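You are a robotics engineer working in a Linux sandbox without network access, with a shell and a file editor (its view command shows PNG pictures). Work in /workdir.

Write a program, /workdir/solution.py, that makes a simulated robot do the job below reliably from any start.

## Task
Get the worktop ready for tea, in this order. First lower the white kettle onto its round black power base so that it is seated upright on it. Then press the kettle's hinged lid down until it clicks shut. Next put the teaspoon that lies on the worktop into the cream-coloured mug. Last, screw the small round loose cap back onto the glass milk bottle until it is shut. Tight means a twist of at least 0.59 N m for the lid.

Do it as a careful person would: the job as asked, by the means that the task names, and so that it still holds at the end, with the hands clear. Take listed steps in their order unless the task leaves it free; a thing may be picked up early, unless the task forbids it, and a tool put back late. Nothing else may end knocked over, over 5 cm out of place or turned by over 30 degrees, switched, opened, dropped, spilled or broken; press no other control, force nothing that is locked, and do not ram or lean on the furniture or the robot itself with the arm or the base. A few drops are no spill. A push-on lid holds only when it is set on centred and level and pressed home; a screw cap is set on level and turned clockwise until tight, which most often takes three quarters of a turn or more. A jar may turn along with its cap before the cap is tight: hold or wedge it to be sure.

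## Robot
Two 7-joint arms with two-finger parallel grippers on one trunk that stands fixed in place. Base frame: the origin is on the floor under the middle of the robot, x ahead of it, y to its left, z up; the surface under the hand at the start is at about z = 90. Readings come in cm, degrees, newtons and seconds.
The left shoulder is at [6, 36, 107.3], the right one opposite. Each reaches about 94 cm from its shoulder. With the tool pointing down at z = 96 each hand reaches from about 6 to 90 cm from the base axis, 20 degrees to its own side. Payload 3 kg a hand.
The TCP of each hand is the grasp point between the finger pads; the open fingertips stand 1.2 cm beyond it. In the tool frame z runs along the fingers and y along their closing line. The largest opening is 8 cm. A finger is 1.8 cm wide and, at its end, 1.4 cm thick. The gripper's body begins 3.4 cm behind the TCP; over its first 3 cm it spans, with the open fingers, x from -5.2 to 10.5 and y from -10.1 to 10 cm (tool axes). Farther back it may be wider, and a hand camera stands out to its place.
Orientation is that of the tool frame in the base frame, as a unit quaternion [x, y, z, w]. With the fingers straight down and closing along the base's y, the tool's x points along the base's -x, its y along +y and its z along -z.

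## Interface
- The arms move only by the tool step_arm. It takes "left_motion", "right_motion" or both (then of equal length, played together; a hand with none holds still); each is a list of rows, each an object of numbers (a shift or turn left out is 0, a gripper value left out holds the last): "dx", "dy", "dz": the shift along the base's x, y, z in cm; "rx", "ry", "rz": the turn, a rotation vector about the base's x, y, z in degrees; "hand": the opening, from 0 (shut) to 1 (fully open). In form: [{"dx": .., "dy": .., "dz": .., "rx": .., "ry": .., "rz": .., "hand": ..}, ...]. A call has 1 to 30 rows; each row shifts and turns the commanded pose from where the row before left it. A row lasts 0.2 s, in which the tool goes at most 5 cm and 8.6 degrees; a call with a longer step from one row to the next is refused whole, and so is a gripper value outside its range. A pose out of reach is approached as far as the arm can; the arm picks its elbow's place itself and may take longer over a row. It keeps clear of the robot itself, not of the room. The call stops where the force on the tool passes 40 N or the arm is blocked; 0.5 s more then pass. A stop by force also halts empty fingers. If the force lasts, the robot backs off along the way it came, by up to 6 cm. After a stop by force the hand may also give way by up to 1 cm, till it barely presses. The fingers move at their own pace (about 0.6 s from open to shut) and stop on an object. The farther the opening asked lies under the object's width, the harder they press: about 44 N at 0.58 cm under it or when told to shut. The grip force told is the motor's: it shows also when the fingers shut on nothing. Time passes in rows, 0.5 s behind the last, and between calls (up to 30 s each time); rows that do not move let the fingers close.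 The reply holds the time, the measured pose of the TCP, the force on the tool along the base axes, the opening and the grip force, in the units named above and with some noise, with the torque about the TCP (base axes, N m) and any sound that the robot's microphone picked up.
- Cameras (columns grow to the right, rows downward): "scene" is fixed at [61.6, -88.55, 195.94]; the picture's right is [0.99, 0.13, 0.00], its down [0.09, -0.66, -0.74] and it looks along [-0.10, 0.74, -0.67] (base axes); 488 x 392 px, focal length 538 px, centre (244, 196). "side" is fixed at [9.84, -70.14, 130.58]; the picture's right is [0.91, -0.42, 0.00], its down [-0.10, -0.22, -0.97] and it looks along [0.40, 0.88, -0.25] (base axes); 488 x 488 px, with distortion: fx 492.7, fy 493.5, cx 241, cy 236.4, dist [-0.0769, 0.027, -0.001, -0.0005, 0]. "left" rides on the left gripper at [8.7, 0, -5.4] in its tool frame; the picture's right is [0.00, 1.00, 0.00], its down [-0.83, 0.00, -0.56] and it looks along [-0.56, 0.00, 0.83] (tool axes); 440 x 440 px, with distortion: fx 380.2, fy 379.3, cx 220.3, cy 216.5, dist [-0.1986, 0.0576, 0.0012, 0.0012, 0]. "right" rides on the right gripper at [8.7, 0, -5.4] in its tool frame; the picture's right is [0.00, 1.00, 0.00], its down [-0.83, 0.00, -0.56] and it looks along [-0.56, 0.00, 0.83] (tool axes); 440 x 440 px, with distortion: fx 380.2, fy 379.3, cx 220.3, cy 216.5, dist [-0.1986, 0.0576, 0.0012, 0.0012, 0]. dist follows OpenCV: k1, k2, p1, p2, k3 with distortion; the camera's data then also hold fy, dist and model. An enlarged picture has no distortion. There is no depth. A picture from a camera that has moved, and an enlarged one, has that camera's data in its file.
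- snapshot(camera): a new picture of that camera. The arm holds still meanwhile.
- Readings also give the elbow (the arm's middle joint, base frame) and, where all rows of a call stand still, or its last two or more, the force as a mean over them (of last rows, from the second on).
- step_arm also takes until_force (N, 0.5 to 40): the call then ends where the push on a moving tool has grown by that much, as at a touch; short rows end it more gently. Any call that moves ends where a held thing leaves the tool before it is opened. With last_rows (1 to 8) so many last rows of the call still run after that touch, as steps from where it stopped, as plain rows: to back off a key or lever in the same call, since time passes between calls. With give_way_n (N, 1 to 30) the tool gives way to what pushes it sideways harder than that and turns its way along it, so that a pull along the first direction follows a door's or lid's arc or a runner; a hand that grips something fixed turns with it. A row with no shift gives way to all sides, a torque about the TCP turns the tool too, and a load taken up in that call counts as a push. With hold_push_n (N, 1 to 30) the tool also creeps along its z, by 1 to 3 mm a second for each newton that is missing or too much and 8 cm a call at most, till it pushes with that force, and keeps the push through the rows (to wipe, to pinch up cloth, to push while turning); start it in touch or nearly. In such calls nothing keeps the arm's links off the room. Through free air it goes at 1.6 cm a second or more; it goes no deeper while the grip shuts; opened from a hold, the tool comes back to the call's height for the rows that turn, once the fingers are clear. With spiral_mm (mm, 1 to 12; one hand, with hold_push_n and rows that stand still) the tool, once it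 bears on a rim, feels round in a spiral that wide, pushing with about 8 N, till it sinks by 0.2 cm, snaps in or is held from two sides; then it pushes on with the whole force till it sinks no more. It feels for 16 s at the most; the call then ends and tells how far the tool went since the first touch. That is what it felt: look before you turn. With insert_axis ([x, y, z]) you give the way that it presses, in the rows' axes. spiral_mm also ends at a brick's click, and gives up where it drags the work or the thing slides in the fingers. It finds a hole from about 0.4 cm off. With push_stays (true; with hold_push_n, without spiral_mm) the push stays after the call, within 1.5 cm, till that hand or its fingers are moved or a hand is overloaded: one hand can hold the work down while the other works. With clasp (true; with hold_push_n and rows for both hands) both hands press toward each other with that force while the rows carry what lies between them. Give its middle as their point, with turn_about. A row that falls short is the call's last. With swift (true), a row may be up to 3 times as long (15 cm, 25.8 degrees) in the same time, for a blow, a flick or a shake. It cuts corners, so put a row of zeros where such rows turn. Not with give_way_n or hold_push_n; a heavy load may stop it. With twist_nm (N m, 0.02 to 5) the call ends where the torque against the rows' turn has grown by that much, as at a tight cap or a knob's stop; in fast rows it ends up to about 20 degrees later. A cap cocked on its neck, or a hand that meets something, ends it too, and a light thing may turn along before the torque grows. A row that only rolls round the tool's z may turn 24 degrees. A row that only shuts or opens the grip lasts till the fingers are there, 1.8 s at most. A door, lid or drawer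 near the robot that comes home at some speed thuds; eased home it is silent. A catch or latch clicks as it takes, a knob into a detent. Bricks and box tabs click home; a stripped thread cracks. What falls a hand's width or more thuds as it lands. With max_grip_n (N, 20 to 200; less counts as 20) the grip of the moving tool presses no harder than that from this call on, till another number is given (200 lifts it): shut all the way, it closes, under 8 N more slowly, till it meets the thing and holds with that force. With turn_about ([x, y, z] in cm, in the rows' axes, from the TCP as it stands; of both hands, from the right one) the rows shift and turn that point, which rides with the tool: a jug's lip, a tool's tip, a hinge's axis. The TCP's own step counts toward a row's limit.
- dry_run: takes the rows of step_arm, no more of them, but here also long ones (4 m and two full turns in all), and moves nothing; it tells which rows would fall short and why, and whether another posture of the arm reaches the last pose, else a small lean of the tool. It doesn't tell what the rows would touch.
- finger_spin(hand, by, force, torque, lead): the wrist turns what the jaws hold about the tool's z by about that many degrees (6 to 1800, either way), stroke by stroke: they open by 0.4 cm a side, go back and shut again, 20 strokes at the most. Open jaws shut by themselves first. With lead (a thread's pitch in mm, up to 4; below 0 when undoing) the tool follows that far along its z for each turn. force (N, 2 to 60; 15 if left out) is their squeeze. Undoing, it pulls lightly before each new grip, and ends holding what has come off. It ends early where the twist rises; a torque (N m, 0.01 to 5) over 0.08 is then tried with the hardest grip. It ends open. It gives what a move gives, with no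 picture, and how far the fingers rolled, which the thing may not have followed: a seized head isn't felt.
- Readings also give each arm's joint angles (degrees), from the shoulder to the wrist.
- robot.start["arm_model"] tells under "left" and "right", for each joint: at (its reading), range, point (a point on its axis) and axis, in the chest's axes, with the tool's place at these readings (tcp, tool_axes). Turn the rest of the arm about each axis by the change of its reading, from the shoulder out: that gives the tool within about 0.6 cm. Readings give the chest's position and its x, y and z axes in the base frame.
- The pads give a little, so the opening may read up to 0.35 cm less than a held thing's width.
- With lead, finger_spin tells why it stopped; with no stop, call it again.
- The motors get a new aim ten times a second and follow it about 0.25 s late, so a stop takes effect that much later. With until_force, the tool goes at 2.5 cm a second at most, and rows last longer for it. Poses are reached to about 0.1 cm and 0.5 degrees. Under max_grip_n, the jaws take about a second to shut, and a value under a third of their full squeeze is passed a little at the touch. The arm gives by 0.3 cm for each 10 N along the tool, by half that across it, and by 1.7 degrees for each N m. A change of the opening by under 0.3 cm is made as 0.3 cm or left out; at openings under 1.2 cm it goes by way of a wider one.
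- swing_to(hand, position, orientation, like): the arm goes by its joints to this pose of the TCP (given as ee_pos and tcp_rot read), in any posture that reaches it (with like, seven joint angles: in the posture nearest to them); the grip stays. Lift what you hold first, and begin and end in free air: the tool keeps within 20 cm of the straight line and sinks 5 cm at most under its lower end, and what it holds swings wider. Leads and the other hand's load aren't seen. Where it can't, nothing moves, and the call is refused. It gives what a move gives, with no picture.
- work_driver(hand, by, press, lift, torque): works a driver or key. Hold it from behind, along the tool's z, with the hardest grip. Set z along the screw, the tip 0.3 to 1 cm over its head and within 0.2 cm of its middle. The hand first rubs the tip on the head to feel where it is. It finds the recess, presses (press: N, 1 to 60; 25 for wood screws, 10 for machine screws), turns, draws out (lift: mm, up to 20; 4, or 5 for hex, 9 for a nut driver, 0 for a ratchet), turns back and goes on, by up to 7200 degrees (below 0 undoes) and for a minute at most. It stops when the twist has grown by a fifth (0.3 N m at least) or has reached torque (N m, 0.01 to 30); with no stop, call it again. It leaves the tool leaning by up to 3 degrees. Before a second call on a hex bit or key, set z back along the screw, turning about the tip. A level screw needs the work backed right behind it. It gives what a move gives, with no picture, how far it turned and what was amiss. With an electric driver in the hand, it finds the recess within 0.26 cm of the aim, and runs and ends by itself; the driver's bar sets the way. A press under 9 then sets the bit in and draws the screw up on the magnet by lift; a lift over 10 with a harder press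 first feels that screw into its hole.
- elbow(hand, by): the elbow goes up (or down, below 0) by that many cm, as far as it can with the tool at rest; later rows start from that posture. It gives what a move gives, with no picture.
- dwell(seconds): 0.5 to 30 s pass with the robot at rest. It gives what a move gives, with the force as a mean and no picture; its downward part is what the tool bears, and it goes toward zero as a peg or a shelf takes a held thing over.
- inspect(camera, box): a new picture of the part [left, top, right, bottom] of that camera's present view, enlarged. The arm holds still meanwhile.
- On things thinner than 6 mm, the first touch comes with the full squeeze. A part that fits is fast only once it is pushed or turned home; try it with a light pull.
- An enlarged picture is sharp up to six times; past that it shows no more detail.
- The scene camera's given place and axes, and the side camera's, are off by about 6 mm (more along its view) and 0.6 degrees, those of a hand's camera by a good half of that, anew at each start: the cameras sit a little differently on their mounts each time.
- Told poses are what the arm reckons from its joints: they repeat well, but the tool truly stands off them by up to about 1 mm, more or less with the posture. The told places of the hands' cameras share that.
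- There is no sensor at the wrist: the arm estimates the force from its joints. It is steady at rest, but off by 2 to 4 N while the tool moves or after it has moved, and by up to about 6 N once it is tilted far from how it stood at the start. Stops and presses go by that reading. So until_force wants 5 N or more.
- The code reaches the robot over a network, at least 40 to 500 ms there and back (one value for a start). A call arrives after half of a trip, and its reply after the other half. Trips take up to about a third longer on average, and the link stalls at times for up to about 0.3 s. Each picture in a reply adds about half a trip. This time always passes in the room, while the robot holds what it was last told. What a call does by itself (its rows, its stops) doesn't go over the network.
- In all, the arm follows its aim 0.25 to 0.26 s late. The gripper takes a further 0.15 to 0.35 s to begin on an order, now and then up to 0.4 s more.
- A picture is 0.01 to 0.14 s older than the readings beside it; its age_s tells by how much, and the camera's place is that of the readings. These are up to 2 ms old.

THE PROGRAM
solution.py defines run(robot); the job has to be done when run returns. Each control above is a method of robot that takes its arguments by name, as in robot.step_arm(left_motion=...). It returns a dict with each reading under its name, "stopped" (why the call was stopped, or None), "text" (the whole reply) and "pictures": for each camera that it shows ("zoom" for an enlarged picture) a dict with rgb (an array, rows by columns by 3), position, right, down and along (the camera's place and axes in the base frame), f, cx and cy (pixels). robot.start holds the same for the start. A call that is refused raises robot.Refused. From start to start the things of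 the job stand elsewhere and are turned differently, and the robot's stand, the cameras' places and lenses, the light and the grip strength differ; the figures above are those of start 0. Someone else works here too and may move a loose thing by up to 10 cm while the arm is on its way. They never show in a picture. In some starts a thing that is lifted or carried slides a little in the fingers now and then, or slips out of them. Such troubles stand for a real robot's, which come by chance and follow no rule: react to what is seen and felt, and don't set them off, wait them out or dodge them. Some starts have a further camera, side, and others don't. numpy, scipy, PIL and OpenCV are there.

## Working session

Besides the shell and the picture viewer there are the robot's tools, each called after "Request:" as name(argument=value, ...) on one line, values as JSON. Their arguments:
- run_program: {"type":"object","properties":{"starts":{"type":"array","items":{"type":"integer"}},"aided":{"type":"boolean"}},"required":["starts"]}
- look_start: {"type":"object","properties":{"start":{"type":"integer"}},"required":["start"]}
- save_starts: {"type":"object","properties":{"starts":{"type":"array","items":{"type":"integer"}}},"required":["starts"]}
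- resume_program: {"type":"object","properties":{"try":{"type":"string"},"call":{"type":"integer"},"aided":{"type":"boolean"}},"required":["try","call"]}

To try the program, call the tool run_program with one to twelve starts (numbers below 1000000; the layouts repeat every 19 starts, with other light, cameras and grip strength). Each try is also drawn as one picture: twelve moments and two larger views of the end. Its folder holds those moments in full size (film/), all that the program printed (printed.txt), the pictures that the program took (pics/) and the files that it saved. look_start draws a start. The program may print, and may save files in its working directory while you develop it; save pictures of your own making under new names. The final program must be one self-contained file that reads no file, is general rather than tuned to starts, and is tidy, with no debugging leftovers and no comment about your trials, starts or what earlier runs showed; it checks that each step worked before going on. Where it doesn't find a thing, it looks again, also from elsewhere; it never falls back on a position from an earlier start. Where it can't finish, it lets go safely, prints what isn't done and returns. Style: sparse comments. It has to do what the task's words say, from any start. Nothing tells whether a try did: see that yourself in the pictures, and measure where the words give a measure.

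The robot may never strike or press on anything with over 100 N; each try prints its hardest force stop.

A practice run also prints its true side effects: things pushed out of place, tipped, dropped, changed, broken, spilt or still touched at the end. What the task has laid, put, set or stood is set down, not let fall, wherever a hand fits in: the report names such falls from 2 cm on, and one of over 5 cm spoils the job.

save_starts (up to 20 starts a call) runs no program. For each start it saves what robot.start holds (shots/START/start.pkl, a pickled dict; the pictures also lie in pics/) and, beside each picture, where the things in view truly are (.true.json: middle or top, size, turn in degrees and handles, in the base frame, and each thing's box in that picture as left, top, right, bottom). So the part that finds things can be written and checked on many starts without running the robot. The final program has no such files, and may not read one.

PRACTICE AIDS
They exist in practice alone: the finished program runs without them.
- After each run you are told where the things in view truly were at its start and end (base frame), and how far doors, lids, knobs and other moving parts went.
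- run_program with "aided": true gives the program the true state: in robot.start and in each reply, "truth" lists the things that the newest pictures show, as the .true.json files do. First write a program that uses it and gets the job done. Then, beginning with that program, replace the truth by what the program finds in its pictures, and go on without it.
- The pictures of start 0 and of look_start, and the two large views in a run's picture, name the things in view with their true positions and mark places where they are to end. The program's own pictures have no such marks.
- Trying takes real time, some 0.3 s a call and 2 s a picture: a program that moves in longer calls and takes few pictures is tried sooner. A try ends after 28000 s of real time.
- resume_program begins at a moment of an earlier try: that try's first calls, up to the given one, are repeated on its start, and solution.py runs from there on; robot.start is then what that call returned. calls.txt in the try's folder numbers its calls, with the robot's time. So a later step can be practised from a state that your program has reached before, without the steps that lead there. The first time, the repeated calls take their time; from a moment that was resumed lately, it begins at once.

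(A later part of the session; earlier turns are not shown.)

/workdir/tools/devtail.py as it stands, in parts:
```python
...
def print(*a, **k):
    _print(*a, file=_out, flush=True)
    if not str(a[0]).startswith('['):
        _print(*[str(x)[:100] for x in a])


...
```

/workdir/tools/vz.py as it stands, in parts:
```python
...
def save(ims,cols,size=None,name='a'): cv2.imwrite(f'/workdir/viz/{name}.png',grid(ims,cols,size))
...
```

```bash
cd /workdir && ls extra exp tools; ls runs | grep -E "start(18|37|75|113|2013)$" | tr '\n' ' '; sed -n '/cap_bottle/,$p' runs/053_start2011/log.txt | grep -v -E "find |confirm" | cut -c1-220 | sed -n 18,50p
```

```text
exp:
__pycache__
band.py
bases.py
capflip.py
capflip2.py
capviews.py
chord.py
conf.py
conf2.py
cord.py
cordviews.py
cover.py
drag.py
g1.py
hollow.py
hollow2.py
imp.py
impall.py
kih.py
kih2.py
kih3.py
kih4.py
l18.py
l18b.py
legs.py
lib.py
mugs.npy
mugs.pkl
mugs.py
mugs2.py
mugs3.py
p1.txt
p2.txt
p3.txt
p4.txt
picks.py
pp.py
room.py
sih.py
top.py
yaw.py

extra:
base.py
cap_drop.py
cap_slip.py
grasp.py
kettle_only.py
oncord.py
probe.py
refuse.py
room_only.py
shifts.py
spoon_drop.py
spoon_grip.py

tools:
__pycache__
build.sh
cam.py
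core.py
core1.py
data.py
dbg.py
devtail.py
evc.py
evf.py
fake.py
fing.py
grid.py
lg.sh
mont.py
plan.py
room.py
rv.py
scan1.py
scan2.py
sm.sh
summ.py
vz.py
012_start18 013_start18 014_start18 026_start18 027_start18 028_start18 035_start18 036_start18 037_start18 038_start18 038_start37 039_start18 039_start37 044_start75 053_start2013 [359.6 #197 p45] reach left n 238 score 8.6 [ 17. -24. -20. 107.   1. 112.  18.] off 1.9
[363.6 #200 p46] reach left n 301 score 4.8 [ 22. -13.  -8.  81.  -6. 107.  22.] off 1.0
[366.8 #203 p47] reach left n 219 score 6.9 [ 35. -17.   1.  93.  17. 109.  60.] off 0.4
[372.6 #207 p48] reach right n 183 score 5.3 [-22.   9.  48.  61.  23. 103.  81.] off 1.3
[376.8 #210 p49] reach right n 324 score 8.0 [-31. -20.  31. 101.  28. 114.  45.] off 1.6
[388.4 #214 p50] surveyed; room [104.71  56.65  90.  ] -0.09549296585513715 None
[391.0 #215 p50] reach right n 656 score 7.6 [-11.  -5.  21. 120.  19.  84.  -1.] off 1.9
[393.9 #218 p51] reach right n 456 score 6.4 [-27. -23.  21. 112.  33.  94. -18.] off 2.3
[397.9 #221 p52] carry bottle left from [65.94 -9.38 90.  ] yaw [-0. -0.] to [55.97 34.24 90.  ] entry [0. 0.] lifts [1 1 1 1 1 1 1 1 1 1 1 1] open 7.0
[422.6 #224 p52] reach left n 83 score 2.0 [ 24.  21.  32. 101. -82.  64. -70.] off 1.1
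[432.3 #231 p54] grip left 4.37 44.0 [ 65.91  -9.57 106.06]
[449.6 #240 p54] set_down left 0.62 [0.2, 0.1, -3.0] [0.01, 0.22, 0.08] 4.06
[456.3 #243 p54] legs [1.2 w4.37 ] [1.4 w4.37 ] [1.3 w4.37 ] [1.4 w4.37 ] [1.3 w4.33 ] [1.3 w4.33 ] [1.3 w4.06  LOOSE] [1.3 w4.06  LOOSE]
[456.3 #243 p54] TROUBLE the bottle slid in the fingers
cap_bottle: the bottle slid in the fingers
[456.3 #243 p54] ===== cap_bottle
[461.3 #245 p54] reach left n 263 score 8.7 [ 13.  -9.  -1.  94. -10. 121.   4.] off 1.5
[464.1 #248 p55] reach left n 334 score 4.7 [ 20.   2.  16.  80. -28. 110.  25.] off 1.6
[467.8 #251 p56] reach left n 235 score 6.1 [ 16.  -6.  -4.  68.  29. 134.  37.] off 5.3
[473.7 #255 p57] reach right n 257 score 7.1 [-14.  11.  47.  76.   7.  97.  49.] off 1.6
[477.4 #258 p58] reach right n 353 score 8.2 [-22. -13.  43.  83.  20. 118.  71.] off 4.6
[488.1 #262 p59] surveyed; room [104.66  56.2   90.  ] -0.04774648292756855 None
[492.1 #264 p59] reach right n 606 score 7.5 [ -8.   9.  33.  99.  -4. 101.  -3.] off 1.6
[498.7 #269 p60] reach left n 356 score 6.9 [ 11. -26.   5. 105.   7. 106.   1.] off 0.2
[538.1 #275 p61] reach left n 1 score 4.7 [ 20. -11. -19. 167. 129.  65.  16.] off 3.8
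[547.7 #282 p63] grip left 7.1 44.0 [52.85 16.68 96.27]
[555.9 #285 p63] reach right n 432 score 4.6 [  39.   -8.  -15.  136.   -3.   51. -154.] off 2.9
[563.9 #289 p64] set_down right -0.12 [-1.0, -2.1, 0.7] [0.14, -0.01, 0.2] 6.55
[566.5 #291 p64] grip right 4.25 44.0 [ 50.03 -16.96  91.31]
[567.6 #293 p65] streaks 0.062 tilt None
[571.7 #294 p65]     step_arm stopped: stopped in row 8 (right hand): the held thing left the tool; the commanded pose is now the measured one heard: None
[579.3 #298 p65] TROUBLE the cap does not come free
cap_bottle: the cap does not come free
```

```bash
cd /workdir && cat extra/oncord.py | head -60; head -40 exp/l18.py; head -40 exp/l18b.py; ls runs/053_start2013/pics | sed -n 1,40p | tr '\n' ' '; for r in 035 036 037 038 039; do echo == $r; grep -E "cord|set_down|TROUBLE" runs/${r}_start18/log.txt | cut -c1-220 | head -8; done
```

```text
def run(robot):
    try:
        tea = Tea(Rig(robot))
        tea.clear_base = lambda: tea.locate_base()
        def land(load, entry, seat):
            tea.set_down(load.hand, "kettle", seat @ load.held)
            for dz in (0.2, 0.2, 0.2):
                tea.rig.glide(load.hand, lifted(tea.rig.pose(load.hand), -dz), 0.1)
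                tea.rig.snapshot(load.hand)
                _log('sunk', place(load.pose()), tea.rig.read['left_force'], *_kb())
        tea.feel_for_seat = land
        achieved(tea.seat_kettle, 1)
        _log('final', *_kb())
        for k in range(2):
            _STATE['tag'] = 'after'
            tea.view(place(tea.at['base']) + 3 * UP + [0, -6 * k, 0], 40)
            _log('final', *_kb())
        achieved(tea.shut_lid, 2)
        tea.view(place(tea.at['base']) + 3 * UP, 40)
        _log('final', *_kb())
    finally:
        _json.dump(_META, open('meta.json', 'w'))
import sys; sys.path.insert(0,'/workdir/tools')
from fake import *
import core
exec(open('/tmp/h.py').read(),core.__dict__); exec(open('/workdir/src/i_job.py').read(),core.__dict__)
import fake; fake.Tea=core.Tea
for w in (2.5,3):
  core.WIDE=lambda n: w
  k=world(18); k.park(*HANDS)
  for n in (3000,20000):
    t=time.time(); p=k.seatings('left',lambda _:k.at['kettle'],n)
    lo=[x for x in p if place(x.track)[:,2].max()<95]
    print(w,n,len(p),len(lo),time.time()-t)
    for x in lo[:2]: print(x.score,np.c_[place(x.track),yaw_of(x.track)].round().astype(int).T)
import sys; sys.path.insert(0,'/workdir/tools')
from fake import *
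import core
exec(open('/tmp/h.py').read(),core.__dict__); exec(open('/workdir/src/i_job.py').read(),core.__dict__)
import fake; fake.Tea=core.Tea
core.WIDE=lambda n: 2.5
k=world(18); k.park(*HANDS); print({n:np.r_[place(p),yaw_of(p)].round() for n,p in k.at.items()})
n=20000; seat=place(k.at['base'])+1.7*UP
tr=k.tracks('kettle',k.at['kettle'],seat,RNG.uniform(-110,30,n))
tr=tr[place(tr)[:,:,2].max(1)<95]; side=place(tr)[:,5,1]<30; tr=tr[side]; print(len(tr))
gap=np.concatenate([k.room_around('kettle',t[:,1:-1]) for t in np.array_split(tr,10)]); print(np.sort(gap.min(1))[-20:]); 
ok=gap.min(1)>0.5; print(ok.sum())
for t in tr[ok][:3]: print(np.c_[place(t),yaw_of(t)].round().astype(int).T)
000_left.json 000_left.png 000_right.json 000_right.png 000_scene.json 000_scene.png 000_side.json 000_side.png 002_left.json 002_left.png 004_right.json 004_right.png 008_left.json 008_left.png 011_left.json 011_left.png 015_left.json 015_left.png 018_left.json 018_left.png 022_left.json 022_left.png 025_right.json 025_right.png 032_left.json 032_left.png 035_left.json 035_left.png 042_left.json 042_left.png 046_left.json 046_left.png 051_left.json 051_left.png 054_left.json 054_left.png 058_left.json 058_left.png 061_left.json 061_left.png == 035
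[142.6 #80 p23] set_down left 1.20 [3.6, -0.9, -3.2] [-0.35, -0.27, 0.26] 2.38
[206.1 #121 p35] set_down left -0.06 [0.2, -0.7, -7.9] [-0.35, -0.57, 0.17] 2.38
[211.7 #123 p35] TROUBLE the kettle does not meet its base
[344.9 #197 p56] set_down left 0.70 [2.8, -0.2, -5.3] [-0.42, -0.32, 0.24] 2.39
[350.7 #199 p56] set_down left 0.77 [2.4, -0.6, -4.8] [-0.5, -0.31, 0.19] 2.39
[409.2 #238 p68] set_down left 0.03 [3.2, 0.1, -8.7] [-0.35, -0.33, 0.32] 2.38
[413.6 #240 p68] TROUBLE the base's recess is not to be felt
[552.0 #315 p89] set_down left 0.57 [3.4, 0.7, -2.8] [-0.35, -0.27, 0.04] 2.43
== 036
[125.3 #74 p22] set_down left 0.32 [2.0, 1.0, -6.6] [-0.01, 0.23, 0.29] 2.38 | kettle [88.   44.01 91.7 ] t 2 base [95.4 52.1 90. ] yaw 57.0 t 0
[142.5 #81 p23] set_down left 0.78 [0.3, 0.5, -2.7] [-0.09, 0.43, 0.24] 2.39 | kettle [95.27 50.17 92.  ] t 3 base [99.  51.6 90. ] yaw 37.0 t 0
[148.4 #83 p23] set_down left 0.36 [1.5, 0.3, -3.9] [0.08, 0.24, 0.52] 2.38 | kettle [92.43 49.56 91.8 ] t 2 base [99.4 51.8 90. ] yaw 34.0 t 0
[201.8 #120 p34] set_down left -0.13 [2.4, 1.2, -7.4] [-0.42, 0.23, 0.31] 2.38 | kettle [51.78 39.36 88.5 ] t 10 base [99.4 51.8 90. ] yaw 14.0 t None
[208.4 #123 p34] TROUBLE the base's recess is not to be felt
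[264.3 #150 p41] TROUBLE there is no way to carry the kettle
== 037
[ 52.4 #29 p9] cord 58 nearest 0.4 | kettle [49.7 38.4 90. ] t 0 base [95.4 52.1 90. ] yaw 57.0 t 0
[ 55.4 #30 p9] TROUBLE there is no free way for the left arm
[115.5 #60 p16] cord 56 nearest 0.9 | kettle [49.7 38.4 90. ] t 0 base [95.4 52.1 90. ] yaw 57.0 t 0
[117.8 #61 p16] TROUBLE there is no free way for the left arm
== 038
[ 49.4 #29 p9] cord 57 nearest 0.4 | kettle [49.7 38.4 90. ] t 0 base [95.4 52.1 90. ] yaw 57.0 t 0
[132.8 #81 p24] set_down left 0.47 [2.3, -2.9, -2.9] [-0.43, -0.34, 0.51] 2.41 | kettle [95.  51.9 91.9] t 2 base [95.9 51.4 90. ] yaw 58.0 t 0
== 039
[ 53.0 #31 p9] cord 60 nearest 1.0 | kettle [49.7 38.4 90. ] t 0 base [95.4 52.1 90. ] yaw 57.0 t 0
[ 82.9 #43 p10] cord 59 nearest 0.2 | kettle [49.7 38.4 90. ] t 0 base [92.1 49.8 90. ] yaw 64.0 t 0
[105.3 #52 p11] cord 69 nearest 0.0 | kettle [49.7 38.4 90. ] t 0 base [91.6 49.4 90. ] yaw 65.0 t 0
[127.2 #61 p12] cord 70 nearest 0.8 | kettle [49.7 38.4 90. ] t 0 base [89.4 47.5 90. ] yaw 68.0 t 0
[202.7 #104 p24] set_down left 0.55 [1.3, 0.9, -6.0] [-0.14, -0.49, 0.25] 2.43 | kettle [84.78 39.88 92.1 ] t 1 base [89.4 47.5 90. ] yaw 68.0 t 0
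[216.5 #110 p25] set_down left 0.62 [1.0, 1.8, -3.9] [-0.69, -0.29, 0.03] 2.43 | kettle [89.28 47.68 92.2 ] t 0 base [93.5 49.8 90. ] yaw 40.0 t 0
[222.5 #112 p25] set_down left 0.64 [0.9, 0.3, -4.7] [-0.42, -0.44, 0.1] 2.43 | kettle [86.28 47.18 92.3 ] t 0 base [93.5 49.8 90. ] yaw 40.0 t 0
[276.1 #145 p35] set_down left -0.00 [2.2, 1.5, -5.0] [-0.55, -0.28, 0.28] 2.43 | kettle [49.85 38.3  89.9 ] t 0 base [93.5 49.8 90. ] yaw 20.0 t None
```

```bash
cd /workdir && python3 -c "
from PIL import Image
import glob
fs=['runs/053_start2013/pics/032_left.png','runs/053_start2013/pics/011_left.png','runs/053_start2013/pics/000_scene.png']
ims=[Image.open(f).convert('RGB') for f in fs]
ims=[i.resize((int(i.width*640/i.height),640),Image.LANCZOS) for i in ims]
o=Image.new('RGB',(sum(i.width for i in ims),640));x=0
for i in ims:o.paste(i,(x,0));x+=i.width
o.save('viz/l18.png')"; cat extra/base.py | head -50; sed -n '/def cord_over/,/^def /p' src/f_find.py
```

```text
def run(robot):
    try:
        tea = Tea(Rig(robot))
        rig = tea.rig
        tea.survey()
        tea.locate('base')
        tea.locate('kettle')
        for x, az, inner_wanted in ((8.55, 62, False), (9.2, 62, False), (9.6, 62, False), (9.6, 55, True), (8.55, 70, False), (9.4, 55, False)):
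            rig.snapshot('left')
            K = _true('kettle')
            tea.note('kettle', K)
            options = []
            for side, roll in itertools.product((-1, 1), (-90, 90)):
                g = frame((x, 0, 17.98), turn(LEFT, -1)) @ backed(tool_pose((0, 0, 0), 180 + side * az, 90, roll), 0.3)
                paths = chain(backed(K @ g, 9), (K @ g, 3), (lifted(K @ g, 3), 1))[None]
                plans = tea.space('left', 'kettle', opening=4.6).sift(paths, None, tries=200)
                inner = apply(g, [8.7, 0, -5.4])[0] < 10
                if plans and inner == inner_wanted:
                    options.append((plans[0].score, g, plans, inner))
            if not options:
                _log('no way', x, az)
                continue
            _, g, plans, inner = max(options, key=lambda o: o[0])
            rig.grip('left', 4.6)
            tea.reach('left', plans)
            rig.snapshot('left')
            K = _true('kettle')
            tool = K @ g
            if rig.glide('left', np.array([backed(tool, 5), tool]), until_force=8):
                _log('blocked')
            rig.grip('left', 0)
            _STATE['tag'] = 'gripped'
            rig.snapshot('left')
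            _STATE['tag'] = 'lifted'
            out = []
            for h in (1.3, 3.7):
                rig.glide('left', lifted(tool, h), 1.5, ease=2)
                rig.snapshot('left')
                out.append('%.2f %d' % (rig.opening('left'), _T['kettle']['tilt']))
            _STATE['tag'] = ''
            _log('RESULT x', x, 'az', az, 'inner', inner, *out)
            rig.glide('left', tool, 0.3, until_force=18, max_grip_n=20)
            rig.grip('left', 4.6)
            rig.glide('left', backed(rig.pose('left'), 9), 1.5, ease=3)
        tea.locate('kettle')

        def land(hand, name, tool):
            _STATE['tag'] = 'lifted'
def cord_over(picture, base, room):
    """Points at which the white cord shows against the kettle's dark base."""
    grid = lattice(0.2, 0.2, 0, count=45).reshape(91, 91, 3)
    points = apply(base, grid + 2.5 * UP)
    tones, seen = picture.colours(points)
    glare = 2 * tones[..., 0] - ndimage.grey_opening(tones[..., 0], 9) - worktop_tone(picture, room)[0]
    return points[(glare * seen > 1.15) & (norm(grid) < 8.2)][::4]


class Imprint:
    """The edges that a gripped thing shows to the hand's camera, by which it is followed if it slips."""
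    PLAY = np.array([0.5, 0.2, 0.08, 1.5, 3, 5])

    def __init__(self, picture, kind, pose):
        points, self.tangents = traced(picture, kind.outline, pose, [(pose, kind.solid)])
        offsets = np.linspace(-0.45, 0.45, 61)[:, None]
        trials = points + offsets[..., None] * unit(np.cross(self.tangents, points - apply(inv(pose), picture.eye)))
        across, along, seen = picture.edges(apply(pose, trials), self.tangents @ pose[:3, :3].T, 1.4)
        merit = (across - 3 * along) * seen * np.exp(-10 * offsets ** 2)
        clear = merit.max(0) > 0.012 ** 2
        self.points, self.tangents = trials[merit.argmax(0), np.arange(len(points))][clear], self.tangents[clear]
        self.first = {width: self.contrast(picture, pose, width) for width in (5.5, 3.5, 2.2, 1.4)}

    def contrast(self, picture, poses, width):
        tangents = self.tangents @ np.swapaxes(poses[..., :3, :3], -1, -2)
        across, _, seen = picture.edges(apply(poses, self.points), tangents, width)
        return np.log1p(across / 0.012 ** 2) * seen

    def follow(self, picture, pose, pivot):
        """The pose to which the thing has shifted and swivelled about the pivot, and how sure that is, up to 1."""
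        def rate(moves, width):
            poses = pose @ frame(pivot + moves[:, :3], spin(moves[:, 3:])) @ frame(-pivot)
            shares = np.minimum(self.contrast(picture, poses, width), self.first[width]).sum(-1)
            shares /= self.first[width].sum() + 1
            return poses, shares, np.argsort(0.03 * norm(moves / self.PLAY) - shares)

        found = [np.zeros(6)]
        for spread, widths in ((0.3, (2.2, 1.4)), (1.0, (3.5, 2.2, 1.4)), (1.5, (5.5, 3.5, 2.2, 1.4))):
            moves = RNG.normal(0, self.PLAY, (400, 6)) * draw(0, spread, (400, 1))
            for width in np.repeat(widths, 3):
                best = moves[rate(moves, width)[2][:20]]
                moves = RNG.multivariate_normal(best.mean(0), 2.5 * np.cov(best.T), len(moves))
            found.append(best[0])
        poses, shares, order = rate(np.array(found), 1.4)
        return poses[order[0]], shares[order[0]]


def spoon_in_hand(picture, tool, held, rolled):
```

View /workdir/viz/l18.png

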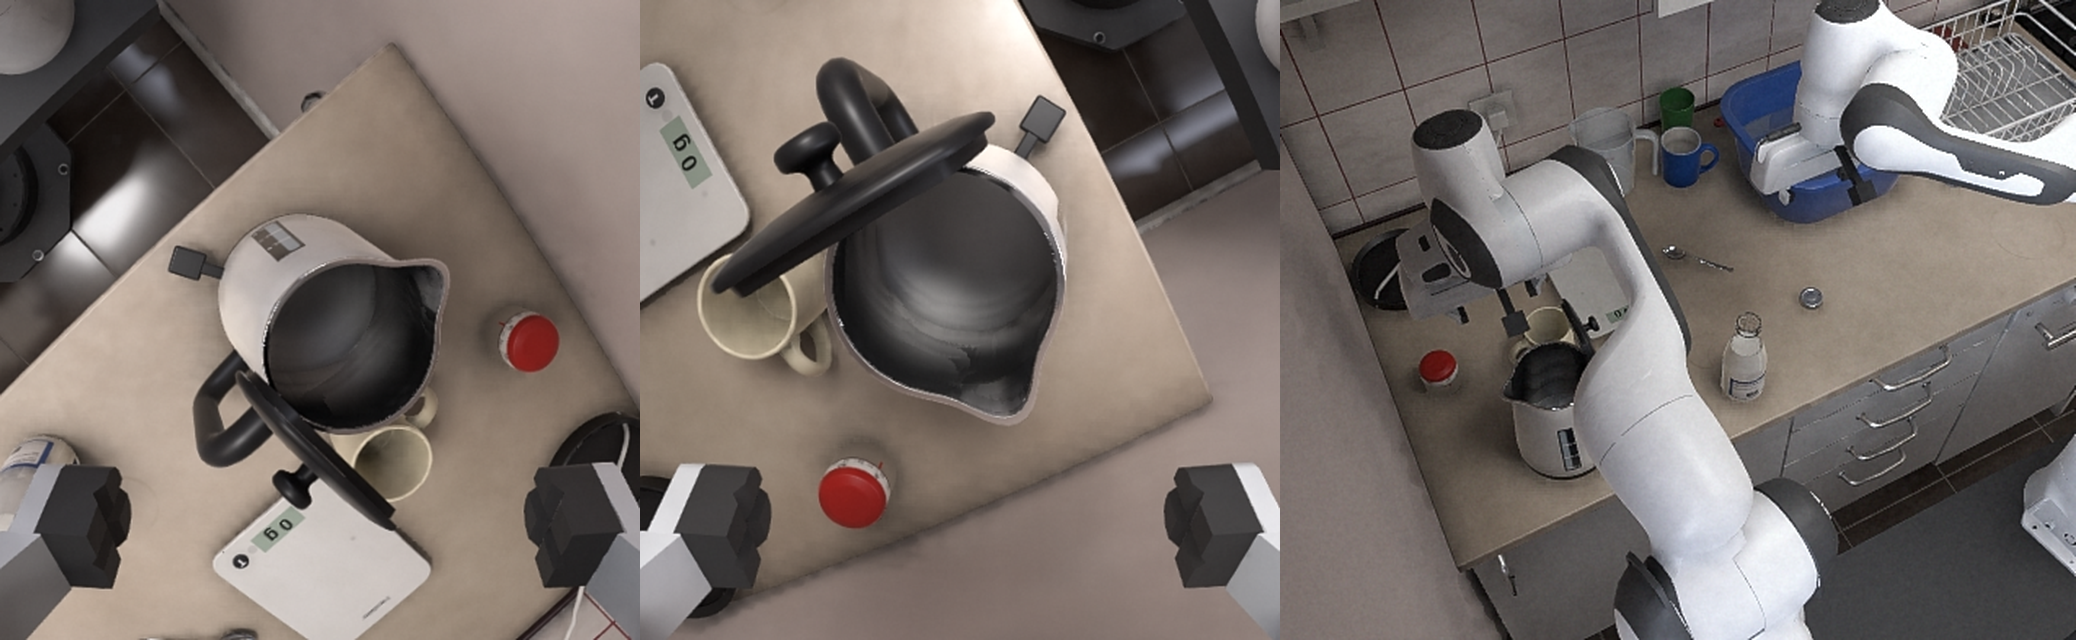

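```bash
cd /workdir && ls runs/053_start2013/pics/*.png | sed -n 5,16p; python3 -c "
from PIL import Image
import glob
fs=sorted(glob.glob('runs/053_start2013/pics/0[1-3]*_left.png'))
ims=[Image.open(f).convert('RGB') for f in fs]
print(fs)
o=Image.new('RGB',(440*4,880))
for k,i in enumerate(ims[:8]):o.paste(i,(440*(k%4),440*(k//4)))
o.save('viz/l18.png')"; cat runs/039_start18/printed.txt | head -20; ls old
```

```text
runs/053_start2013/pics/002_left.png
runs/053_start2013/pics/004_right.png
runs/053_start2013/pics/008_left.png
runs/053_start2013/pics/011_left.png
runs/053_start2013/pics/015_left.png
runs/053_start2013/pics/018_left.png
runs/053_start2013/pics/022_left.png
runs/053_start2013/pics/025_right.png
runs/053_start2013/pics/032_left.png
runs/053_start2013/pics/035_left.png
runs/053_start2013/pics/042_left.png
runs/053_start2013/pics/046_left.png
['runs/053_start2013/pics/011_left.png', 'runs/053_start2013/pics/015_left.png', 'runs/053_start2013/pics/018_left.png', 'runs/053_start2013/pics/022_left.png', 'runs/053_start2013/pics/032_left.png', 'runs/053_start2013/pics/035_left.png']
seat_kettle: the base's recess is not to be felt
seat_kettle: the base's recess is not to be felt
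c_rig.py
sol_018.py
src1
src_025
src_034
src_035
src_036
src_039_drag
src_045
src_050
src_053
```

View /workdir/viz/l18.png

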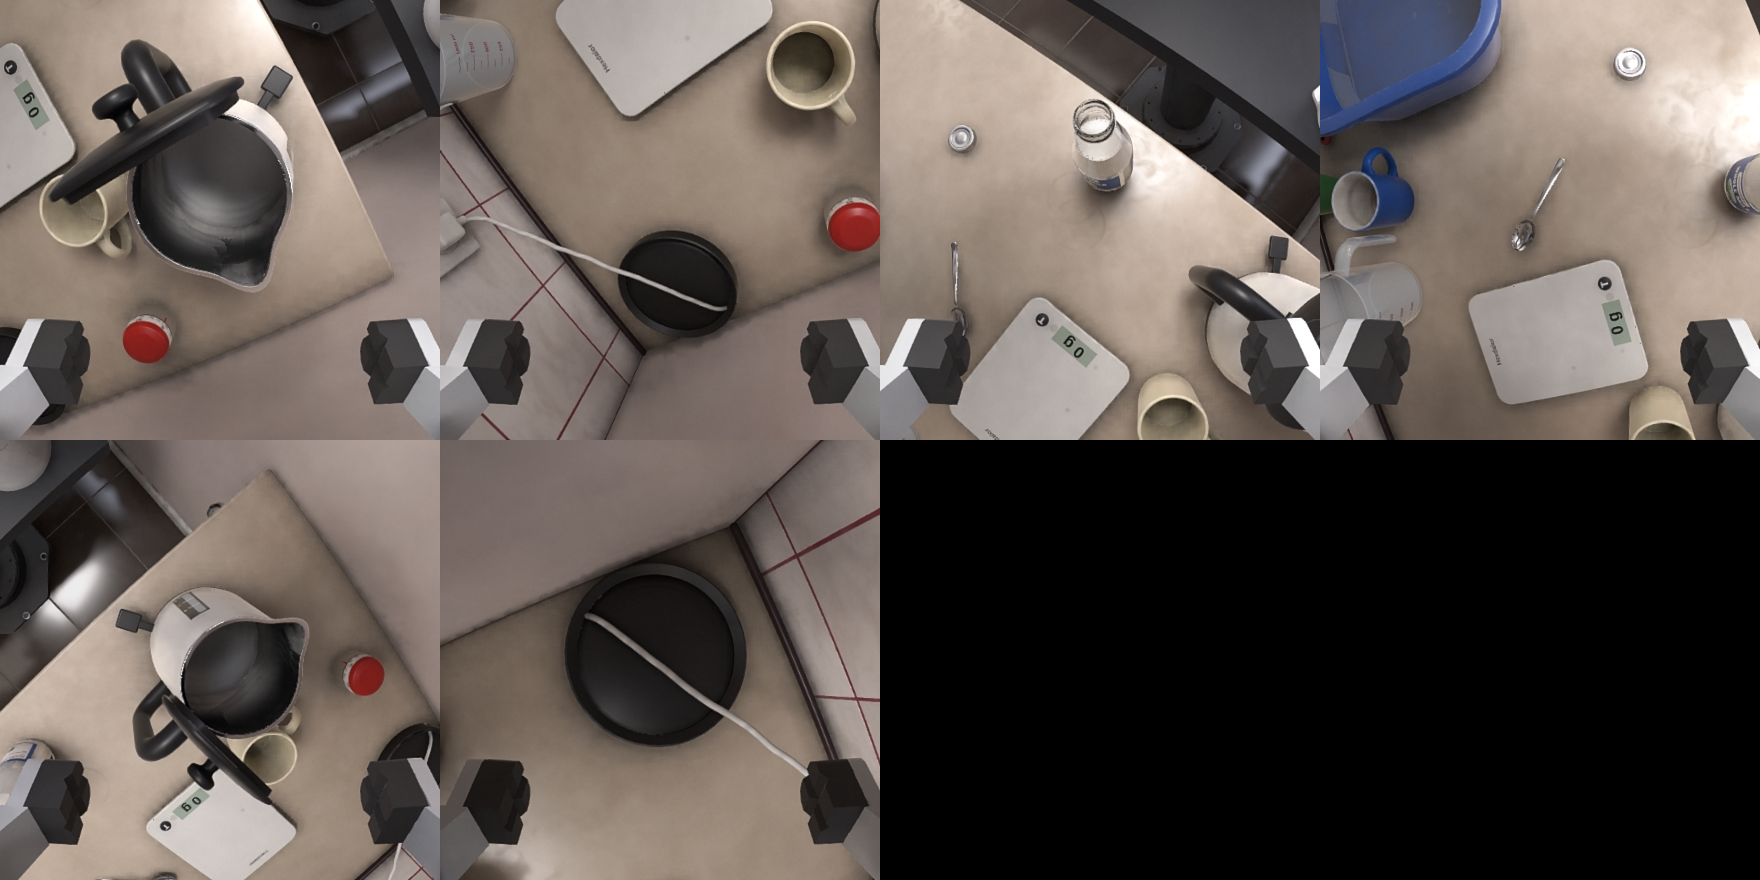

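```bash
cd /workdir && diff <(cat old/src_039_drag/i_job.py) src/i_job.py | grep '^<' | sed -n 1,110p | cut -c3-; sed -n '/^def base_kind\|"base"/,+6p' src/e_things.py | head -40; cat extra/kettle_only.py; ls runs/039_start18
```

```text
CAP_OPENING, CAP_WIDTHS = 5.6, (3.9, 4.6)
BASE_ROOM = Solid(cylinders=[(0, 0, 24, 0, 3.5)])

    def finger_ways(self, hand, name, solid, tips, azimuths, merit=0.0):
        """Paths that take the shut fingers' tips through rows of points at a thing; with their plans."""
        axes = tool_pose((0, 0, 0), azimuths, draw(15, 78, len(tips)), draw(0, 360, len(tips)))
        paths, space = backed(frame(tips, axes[:, None, :3, :3]), 1.0), self.space(hand, name, opening=0)
        return paths, space.sift(paths, Task(solid, self.at[name]), merit, 2000, thrift=0.02)
    def base_drags(self, hand, cord, n=20000):
        """Ways of dragging the base nearer with the fingertips, at best from behind the cord and till it tightens."""
        pose, base, plug = self.at["base"], place(self.at["base"]), apply(self.room, level(PLUG))
        spots, shoulder = base + draw(0, 6, (n, 1)) * heading(draw(0, 360, n)), self.rig.arms[hand].shoulder
        cord = level(cord, TOP)
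        gaps = spacing(spots, cord)
        behind = norm(spots - shoulder) > norm(cord - shoulder)[gaps.argmin(1)]
        spans = np.where(behind, norm(cord - plug).max() - 1, norm(base - plug)) - draw(0, 3, n)
        ways = plug + spans[:, None] * heading(bearing(base - plug) + draw(-30, 30, n)) - base
        gain, room = norm(base - shoulder) - norm(base + ways - shoulder), self.room_around("base", shifted(pose, ways))
        fine = (gaps.min(1) > 2) & (room > 1.5) & (gain > 4)
        tips = (spots[:, None] + ways[:, None] * np.c_[[0, 0, 0, 0.3, 0.6, 1, 1]] + xyz(0, 0, [10, 6, 2.4, 2.4, 2.4, 2.4, 10]))
        merit = spans + 0.5 * np.minimum(room, 4) + 0.5 * np.minimum(gain, 8) - 0.2 * norm(ways)
        azimuths = bearing(base - shoulder) + draw(-50, 50, fine.sum())
        return self.finger_ways(hand, "base", BASE_ROOM, tips[fine], azimuths, merit[fine])

    def drag_base(self, cord):
        """Drags the base away from its plug, so that the cord pulls it round and swings off its top."""
        rig, hand = self.rig, self.hands_for(place(self.at["base"]))[0]
        paths, plans = self.base_drags(hand, cord)
        if not plans:
            self.carry(hand, "kettle", self.turnings(hand, 19))
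            self.locate_kettle()
            paths, plans = self.base_drags(hand, cord)
        rig.grip(hand, 0)
        path = paths[self.reach(hand, plans).index]
        try:
            if rig.glide(hand, lifted(path[2], -1.5), 0.3, until_force=8):
                rig.move(hand, shifted(rig.pose(hand), place(path[5]) - place(path[2])), 0.5)
        finally:
            self.rise(hand)

        cord = level(self.kinds["cord"].solid.balls[:, :3] - place(self.at["base"]))
    def turnings(self, hand, aside=0.0, n=1500):
        """Ways of standing the kettle ready to be carried by its handle, so far aside from the arm's way to the base."""
        lane = level(np.linspace(self.rig.arms[hand].shoulder, place(self.at["base"])), TOP)
            return ((self.room_around("kettle", poses) > 2.5) & (self.inset(poses) > 9)
                    & (spacing(place(poses).reshape(-1, 3), lane).min(1) > aside))
            shifts = level(RNG.normal(0, 7 + 0.3 * aside, (4 + int(aside), len(yaws), 3)))
        hand = load.hand
            self.rig.move(hand, np.array([lifted(load.pose(), 1.2), lifted(pose, 2.0)]) @ load.held, 0.5, ease=1)
            way = place(seat) - place(entry)
            self.rig.move(hand, lifted(np.array([entry, shifted(seat, 0.6 * unit(way))]), height + 0.4) @ load.held, 0.3)
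        if 0.15 < height < ASKEW:
            if probe(shifted(seat, 3 * unit(level(self.rig.arms[hand].shoulder - place(seat))))) < height + 0.25:
        if not -0.8 < height < ASKEW:
        self.rig.move(hand, lifted(self.rig.pose(hand), -0.15))
        """Finds the base anew; gives the points at which its cord crosses it."""
        return cord_over(self.sights["base"][-1], self.at["base"], self.room)

    def clear_base(self):
        """Gets the cord off the middle of the base, and notes as an obstacle what is left of it over the edge."""
        cord = self.locate_base()
        for _ in range(3):
            if (norm(level(cord - place(self.at["base"]))) < 4).sum() > 2:
                self.drag_base(cord)
                cord = self.locate_base()
        if len(cord) > 2:
            self.kinds["cord"] = Kind(Solid(balls=[(x, y, TOP + z, 0.6) for x, y, _ in cord for z in (3, 4.7)]), *[None] * 4)
            self.note("cord", frame())
            self.clear_base()
        if norm(level(place(self.at["kettle"]) - place(self.at["base"]))) > 1.5:
    def lid_pushes(self, hand, n=800):
        kettle = self.at["kettle"]
        tips = np.tile(apply(kettle, polyline([(13, 0, 28.6), (4, 0, 28.6)], 3)), (n, 1, 1))
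        return self.finger_ways(hand, "kettle", kettle_kind(55).solid, tips, yaw_of(kettle) + draw(80, 280, n))
        tips, merit = apply(self.at["kettle"], spots[:, None] + xyz(0, 0, [5, 2.5, 0])), spots[:, 2] - 0.3 * spots[:, 0]
        return self.finger_ways(hand, "kettle", kettle_kind(0).solid, tips, draw(0, 360, n), merit)
    def spoon_shifts(self, n=2000):
        """The hand and its plans for laying a hemmed-in spoon where it can be gripped well."""
        spoon = self.at["spoon"]
        goals = upright(place(spoon) + level(RNG.normal(0, 12, (n, 3))), draw(0, 360, n))
        goals = goals[(self.room_around("spoon", goals) > 4) & (self.inset(goals) > 10)]
        for hand in self.hands_for(place(spoon)):
            plans = self.spoon_picks(hand, goals, spoon_grips(-3.6, 25))[:40]
            if plans:
                ends, skew = np.resize(goals[[plan.index for plan in plans]], (n, 4, 4)), draw(-35, 35, n)
                grips = lifted(spoon_grips(draw(-2, 1.5, n), draw(-55, 55, n), skew, RNG.choice([0, 180], n)), 0.2)
                track = self.tracks("spoon", spoon, place(ends), wrap(yaw_of(ends) - yaw_of(spoon) - skew))
                plans = self.carries(hand, "spoon", Grasp(grips, 4.0, SPOON_WIDTHS), track, -0.03 * np.abs(skew))
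            if plans:
                return hand, plans
        raise Trouble("there is no way to take the spoon")
            hand, plans = self.spoon_shifts()
            self.carry(hand, "spoon", plans)
            self.locate("spoon")
        if not any(spoon_in_mug(self.look_at("mug", distance), self.at["mug"]) > 0.27 for distance in (24, 20, 28)):
        space = self.space(hand, "cap", "bottle", opening=grasp.opening, extra=[(stand, KINDS["bottle"].solid)], **setting)
        stands = stands[norm(place(stands) - place(self.at["cap"])) > 13]
            twists = self.twists(capper, stand, beside=beside)[1]
            picks = twists and self.cap_picks(capper, stand, beside=beside, posture=twists[0].posture)[1]
            return max(readings) - np.median(twists[:8]) if readings else 0.0
        for attempt in range(6):
            if attempt == 0 and turned < 160:
        return max(likeness([picture], KINDS["cap"], lifted(cap, -sunk), []) for sunk in np.arange(0, 0.9, 0.1)) > SURE
            held = inv(fit([rig.snapshot(hand)], KINDS["cap"], rig.pose(hand) @ inv(held), [])) @ rig.pose(hand)
        self.locate("cap")
        with self.gripping(holder, "bottle", grasp):
            twist = self.screw_cap_on(partner(holder))
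            self.kinds["bottle"] = bottle_kind(True)
            self.stowed.add("cap")
    "base": Kind(Solid(cylinders=[(0, 0, 9.1, 0, 2.4)]), Outline([arc(8.95, 2.25), arc(7.9, 1.65), arc(9, 0.1, NEAR)]),
                 [arc(9.0, 1.8)], [Mark(disc(7.0, 1.7), DARK, (0.3, 0.9))], False),
    "mug": mug_kind(False),
    "bottle": bottle_kind(False),
    "cap": cap_kind(),
    "spoon": spoon_kind(),
}


def run(robot):
    try:
        tea = Tea(Rig(robot))
        achieved(tea.seat_kettle, 2)
        _log('final', *_kb())
        for k in range(2):
            _STATE['tag'] = 'after'
            tea.view(place(tea.at['base']) + 3 * UP + [0, -6 * k, 0], 40)
    finally:
        _json.dump(_META, open('meta.json', 'w'))
calls.txt
film
film.png
log.txt
meta.json
pics
printed.txt
solution.py
```

```bash
cd /workdir && cat src/e_things.py | sed -n 1,162p; cat tools/fake.py
```

```text
# ---------------------------------------------------------------- what the things look like

ALL, NEAR, FAR = (0, 1), (1, 0), (-1, 0)


def arc(radius, z, facing=ALL, start=0, stop=360):
    """Rows (point, tangent, normal) of a level ring; it shows where the normal faces the eye."""
    radial = heading(np.arange(start, stop, np.clip(25 / radius, 5, 10)))
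    return np.c_[radius * radial + z * UP, np.cross(UP, radial), facing[0] * radial + facing[1] * UP]


def stroke(corners, step=0.5):
    points = polyline(corners, step)
    return np.c_[points, unit(np.gradient(points, axis=0)), np.zeros_like(points)]


def disc(radius, z, centre=(0, 0)):
    return np.vstack([[*centre, z] + r * radius * heading(np.arange(0, 360, step)) for r, step in ((0.5, 60), (1, 30))])


class Outline:
    """Fixed curves, and the contours of round walls (radius, z) and of tubes (x, y, z, radius)."""

    def __init__(self, curves, walls=(), tubes=()):
        self.curves = np.vstack(curves)
        self.walls = [stroke([(r, 0, z) for r, z in wall], 0.6) for wall in walls]
        self.tubes = [polyline(tube, 0.6) for tube in tubes]

    def trace(self, eye):
        """Points and tangents of the edges that an eye at this place sees."""
        points, tangents, normals = np.split(self.curves, 3, 1)
        shown = ((eye - points) * normals).sum(-1) >= 0
        parts = [(points[shown], tangents[shown])]
        for wall, side in itertools.product(self.walls, (-1, 1)):
            radius, z, slope = wall[:, 0], wall[:, 2], wall[:, 3] / wall[:, 5]
            cosine = (radius + slope * (eye[2] - z)) / norm(eye[:2])
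            radial = heading(bearing(eye) + side * np.degrees(np.arccos(cosine.clip(-1, 1))))
            shown = np.abs(cosine) < 0.95
            parts.append((level(radius[:, None] * radial, z)[shown], unit(slope[:, None] * radial + UP)[shown]))
        for tube, side in itertools.product(self.tubes, (-1, 1)):
            along, sight = unit(np.gradient(tube[:, :3], axis=0)), unit(tube[:, :3] - eye)
            across = np.cross(along, sight)
            shown = norm(across) > 0.45
            parts.append(((tube[:, :3] + side * tube[:, 3:] * unit(across))[shown], along[shown]))
        return [np.vstack(column) for column in zip(*parts)]


# A mark says how the tones at some points differ from the worktop's: their weighted sum should lie
# nearer to the second of its levels than to the first.
Mark = namedtuple("Mark", "points weights levels")
DARK, BLUE, RED, YELLOW, ROUGH = (-1, 0, 0, 0), (0, -0.5, 1, 0), (0, 1, 0, 0), (0, -1.2, -1.5, 0), (0, 0, 0, 1)
BUSY, PLAIN = (ROUGH, (0.1, 0.5)), (ROUGH, (0.6, 0.2))

# A kind of thing, in a frame at the middle of its foot. Its keys are level curves to search for.
Kind = namedtuple("Kind", "solid outline keys marks turns")


def lid_frame(angle):
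    """The kettle lid's frame, at the middle of its underside, when it stands open by the angle."""
    return frame(HINGE, turn(LEFT, angle)) @ frame(-level(HINGE))


def kettle_kind(lid_angle):
    handle = [(7.0, 17.85), (9.5, 18.1), (11.55, 17.3), (12.35, 15.7), (12.55, 7.6), (11.2, 4.8), (8.4, 3.9)]
    handle = [(x, 0, z, 1.15) for x, z in handle]
    lid, is_open = lid_frame(lid_angle), lid_angle > 45
    plate = apply(lid, np.vstack([disc(5.0, 0.3), disc(2.0, 0.5), [KNOB - 0.8 * UP]]))
    switch = [(*(r * heading(-60))[:2], 2.3, 1.5) for r in (9.3, 11.3)]
    solid = Solid(cylinders=[(0, 0, 7.9, 0, 6), (0, 0, 7.4, 6, 12), (0, 0, 6.8, 12, 19.7)],
                  balls=[*polyline(handle, 1.6), *[(*point, 1.3) for point in plate], *switch, (-6.8, 0, 18.6, 1.3)])
    brim = arc(5.85, 0.1, (0, 0), 20, 340)
    curves = [np.c_[apply(lid, brim[:, :3]), brim[:, 3:6] @ lid[:3, :3].T, brim[:, 6:]],
              arc(7.87, 1.9, (1, 0.09)), arc(6.0, 19.17, NEAR)]
    curves += [arc(5.85, 19.5, ALL, 25, 140), arc(5.85, 19.5, ALL, 220, 335)] * is_open
    marks = [Mark(part, DARK, (0.25, 0.8)) for part in (polyline(handle, 1.0)[1:-1, :3], apply(lid, disc(4.5, 0.3)))]
    outline = Outline(curves, [[(7.75, 2), (7.15, 8), (6.05, 18.5)]], [handle])
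    return Kind(solid, outline, [arc(5.85, 19.5 if is_open else 20.0)], marks, True)


def mug_kind(with_spoon):
    handle = [(x, 0, z, 0.65) for x, z in ((4.3, 7.8), (5.7, 7.9), (6.8, 6.9), (7.0, 4.6), (4.3, 2.1))]
    spoon_room = [(*point, 0.45) for r, z in ((4.5, 11), (5.2, 13.5)) for point in arc(r, z)[::4, :3]]
    solid = Solid(cylinders=[(0, 0, 4.0, 0, 9.6)],
                  balls=[*polyline(handle, 1.2) + [0, 0, 0, 0.3], *spoon_room * with_spoon])
    outline = Outline([arc(3.9, 9.4), arc(3.55, 9.4), arc(3.8, 0.2, NEAR)], [[(3.9, 0.8), (3.9, 9)]], [handle])
    marks = [Mark(disc(3.0, 8.5), YELLOW, (0.04, 0.12)), Mark(polyline(handle, 0.5)[2:-3, :3], YELLOW, (0, 0.06))]
    return Kind(solid, outline, [arc(3.7, 9.5)], marks, True)


def bottle_kind(capped):
    solid = Solid(cylinders=[(0, 0, 3.6, 0, 10), (0, 0, 3.0, 10, 14), (0, 0, 2.3, 14, 19.2)])
    top = [arc(2.1, 19.15), arc(1.6, 19.05), arc(2.15, 18.0, NEAR)] if capped else [arc(1.8, 18.7), arc(1.9, 17.25)]
    wall = [(3.6, 0.8), (3.62, 8.3), (3.25, 10.5), (2.62, 13), (1.9, 16.5)]
    marks = [Mark(disc(1.8, 11), (0.2, -0.5, 1, 0), (-0.02, 0.04)), Mark(arc(1.9, 18.3)[:, :3], *BUSY)]
    return Kind(solid, Outline([*top, arc(2.6, 13), arc(3.5, 0.15, NEAR)], [wall]), [arc(1.9, 18.2)], marks, False)


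def cap_kind():
    marks = [Mark(disc(1.9, 1.1), BLUE, (0, 0.08)), Mark(disc(1.9, 1.1), *BUSY), Mark(arc(3.8, 0)[:, :3], *PLAIN)]
    outline = Outline([arc(2.1, 1.1), arc(1.6, 1.05), arc(2.17, 0.02, NEAR)])
    return Kind(Solid(cylinders=[(0, 0, 2.2, 0, 1.2)]), outline, [arc(2.15, 0.8)], marks, False)


def spoon_kind():
    half = np.array([(-6.95, 0.15, 0.15), (-6.3, 0.42, 0.25), (-3, 0.3, 0.65), (0, 0.2, 1.05), (1.9, 0.15, 1.2)])
    handle = np.vstack([stroke(half * [1, side, 1], 0.45) for side in (-1, 1)])
    normals, radii = heading(np.arange(5, 360, 10)), np.array([2.15, 1.45, 0])
    bowl = np.c_[[4.8, 0, 0.9] + radii * unit(radii * normals), np.cross(UP, normals), 0 * normals]
    solid = Solid(balls=[(x, 0, 0.7, 0.7) for x in range(-6, 3)] + [(4.5, 0, 0.7, 1.5), (6, 0, 0.7, 1.1)])
    flanks = [[(-8.5, 0, 0), (-7, 1.8 * s, 0), (1, 1.8 * s, 0), (4.5, 3 * s, 0), (8.5, 0, 0)] for s in (-1, 1)]
    marks = [Mark(disc(1.1, 0.7, (4.8, 0)), *BUSY), Mark(handle[:, :3] * [1, 0, 1], *BUSY),
             Mark(np.vstack([polyline(flank, 1.0) for flank in flanks]), *PLAIN)]
    return Kind(solid, Outline([handle, bowl]), [handle, bowl], marks, True)


def slab_kind(x, y, radius, height, blueness):
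    """A thing with a rounded oblong top, whose corners have their centres at x and y."""
    corners = np.array([(x, y, height), (-x, y, height), (-x, -y, height), (x, -y, height)])
    rim = np.vstack([corner + radius * heading(np.linspace(0, 90, 6) + 90 * k) for k, corner in enumerate(corners)])
    rim = stroke(np.vstack([rim, rim[:1]]), 1.0)
    solid = Solid([[(-x - a, x + a), (-y - b, y + b), (0, height + 0.3)] for a, b in ((radius, 0), (0, radius))],
                  [(*corner[:2], radius, 0, height + 0.3) for corner in corners])
    return Kind(solid, Outline([rim]), [rim], [Mark(rim[::3, :3] * [0.92, 0.92, 1], BLUE, blueness)], False)


HINGE, KNOB = np.array([6.2, 0, 19.9]), np.array([-1.3, 0, 2.7])
SPOON_GRIP, SPOON_TIP = np.array([-3.6, 0, 0.58]), np.array([7.0, 0, 1.0])
SPOON_BOWL = np.vstack([stroke([(x, side * y, z) for x, y, z in (
    (1.6, 0.17, 1.2), (2.3, 0.3, 1.12), (2.75, 0.62, 1.0), (3.4, 1.15, 0.9), (4.4, 1.45, 0.85), (5.5, 1.35, 0.9),
    (6.5, 0.85, 1.0), (6.95, 0.15, 1.0))], 0.15) for side in (-1, 1)])
SPOON_KEEL = stroke([(x, 0, z) for x, z in (
    (1.6, 1.12), (2.1, 1.0), (2.45, 0.65), (2.9, 0.33), (3.6, 0.08), (4.6, 0), (5.7, 0.15), (6.95, 0.95))], 0.06)
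KINDS = {
    "basin": slab_kind(8.5, 10.2, 8.0, 14.2, (0.25, 0.75)),
    "scale": slab_kind(8.9, 6.3, 2.2, 1.7, (0.03, 0.09)),
    "timer": Kind(Solid(cylinders=[(0, 0, 3.3, 0, 6.2)]), Outline([arc(3.1, 5.3)]), [arc(3.1, 5.3)],
                  [Mark(disc(2.2, 5.9), RED, (0.25, 0.75))], False),
    "kettle": kettle_kind(82),
    "base": Kind(Solid(cylinders=[(0, 0, 9.1, 0, 2.4)]), Outline([arc(8.95, 2.25), arc(7.9, 1.65), arc(9, 0.1, NEAR)]),
                 [arc(9.0, 1.8)], [Mark(disc(7.0, 1.7), DARK, (0.3, 0.9))], False),
    "mug": mug_kind(False),
    "bottle": bottle_kind(False),
    "cap": cap_kind(),
    "spoon": spoon_kind(),
}

# The room's frame lies on the worktop in the corner, with x toward the back wall and y toward the left one.
DEPTH = 72.6
FURNITURE = Solid([
    [(0, 50), (-300, 50), (-90, 200)], [(-300, 50), (0, 50), (-90, 200)],           # walls
    [(-33, 0), (-170, -55), (52, 200)], [(-29, 0), (-170, -55), (50, 200)],         # cupboard and its light
    [(-38, 0), (-170, -86), (56, 200)], [(-21, 0), (-62, 0), (58, 200)],            # its handles, shelf
    [(-10, 0), (-62, 0), (41, 200)], [(-3.5, 0), (-38.5, -34.5), (12, 21)],         # brackets, plug
    [(-22, 0), (-80, -46), (0, 17)], [(-52, 0), (-170, -110), (0, 16)]])            # crockery, draining rack
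WORKTOP = Solid([[(-DEPTH - 1, 0), (-300, 0), (-90, 0.5)], [(-300, 0), (-300, 0), (-90, -8)]])
BRINK = Solid([[(-300, -DEPTH), (-300, 0), (-90, 200)]])
OVER_BASIN = Solid([[(-16, 16), (-18, 18), (0, 200)]])
ROOM_EDGES = Outline([stroke(ends, 2.0) for ends in (
    [(-DEPTH, -105, 0), (-DEPTH, 0, 0), (-1, 0, 0)], [(-0.5, -50, 0), (-0.5, 0, 0)], [(0, -50, 0.9), (0, 0, 0.9)],
    [(0, 0, 1), (0, 0, 35)])])
import sys; sys.path.insert(0,'/workdir/tools')
from vz import *
class FRig:
    def __init__(s,d):
        s.arms={h:Arm(d['arm_model'][h],np.array(d['chest position']),h=='left') for h in HANDS}
        s.q={h:np.array(d[h+'_joint angles']) for h in HANDS}; s.w={h:8 for h in HANDS}
        s.mounts={h:inv(tool(d,h))@camera_pose(d['pictures'][h]) for h in HANDS}; s.way=0
    def joints(s,h): return s.q[h]
    def opening(s,h): return s.w[h]
    def pose(s,h): return s.arms[h].pose(s.q[h])
    def travel(s,h,r): s.q[h]=r[-1]; s.last=len(r); s.way+=sum(np.abs(b-a).max() for a,b in zip(r,r[1:])); return True
    def snapshot(s,h): return None
    def glide(s,*a,**k): return None
def world(s):
    if s>=1000: return random_world(s)
    d=load(s); k=Tea.__new__(Tea); k.rig=FRig(d); k.kinds=dict(KINDS); k.sights={}; k.waited={}; k.origins={}; k.stowed=set(); k.room=true_room(s); k.at=true_poses(truth(s),k.room)
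    for n in k.at: k.at[n]=upright(level(place(k.at[n]),TOP),yaw_of(k.at[n]))
    return k

def random_world(s):
    g=np.random.default_rng(s); k=world(int(g.integers(19)))
    boxes=dict(kettle=(-65.5,-55,-35,-10.5),base=(-25,-9.5,-29,-9.5),mug=(-68.5,-42,-60,-44),bottle=(-44,-31.5,-67,-55),spoon=(-68.5,-51,-87,-56))
    for n in boxes: del k.at[n]
    for n,b in boxes.items():
        if n in('mug','bottle','spoon') and g.random()<0.15: b=(-68,-32,-88,-25)
        for tries in itertools.count():
            if tries==200: b=(-68,-32,-88,-25)
            P=k.room@upright((g.uniform(*b[:2]),g.uniform(*b[2:]),0),g.uniform(0,360))
            if k.room_around(n,P)>(0.3 if n=="base" else 1.8): break
        k.at[n]=P
    return k
def where(k): return ' '.join('%s(%.0f,%.0f,%.0f)'%(n[:3],*place(inv(k.room)@k.at[n])[:2],yaw_of(inv(k.room)@k.at[n])) for n in ('kettle','base','mug','bottle','spoon'))+' room(%.0f,%.0f)'%tuple(place(k.room)[:2])
```

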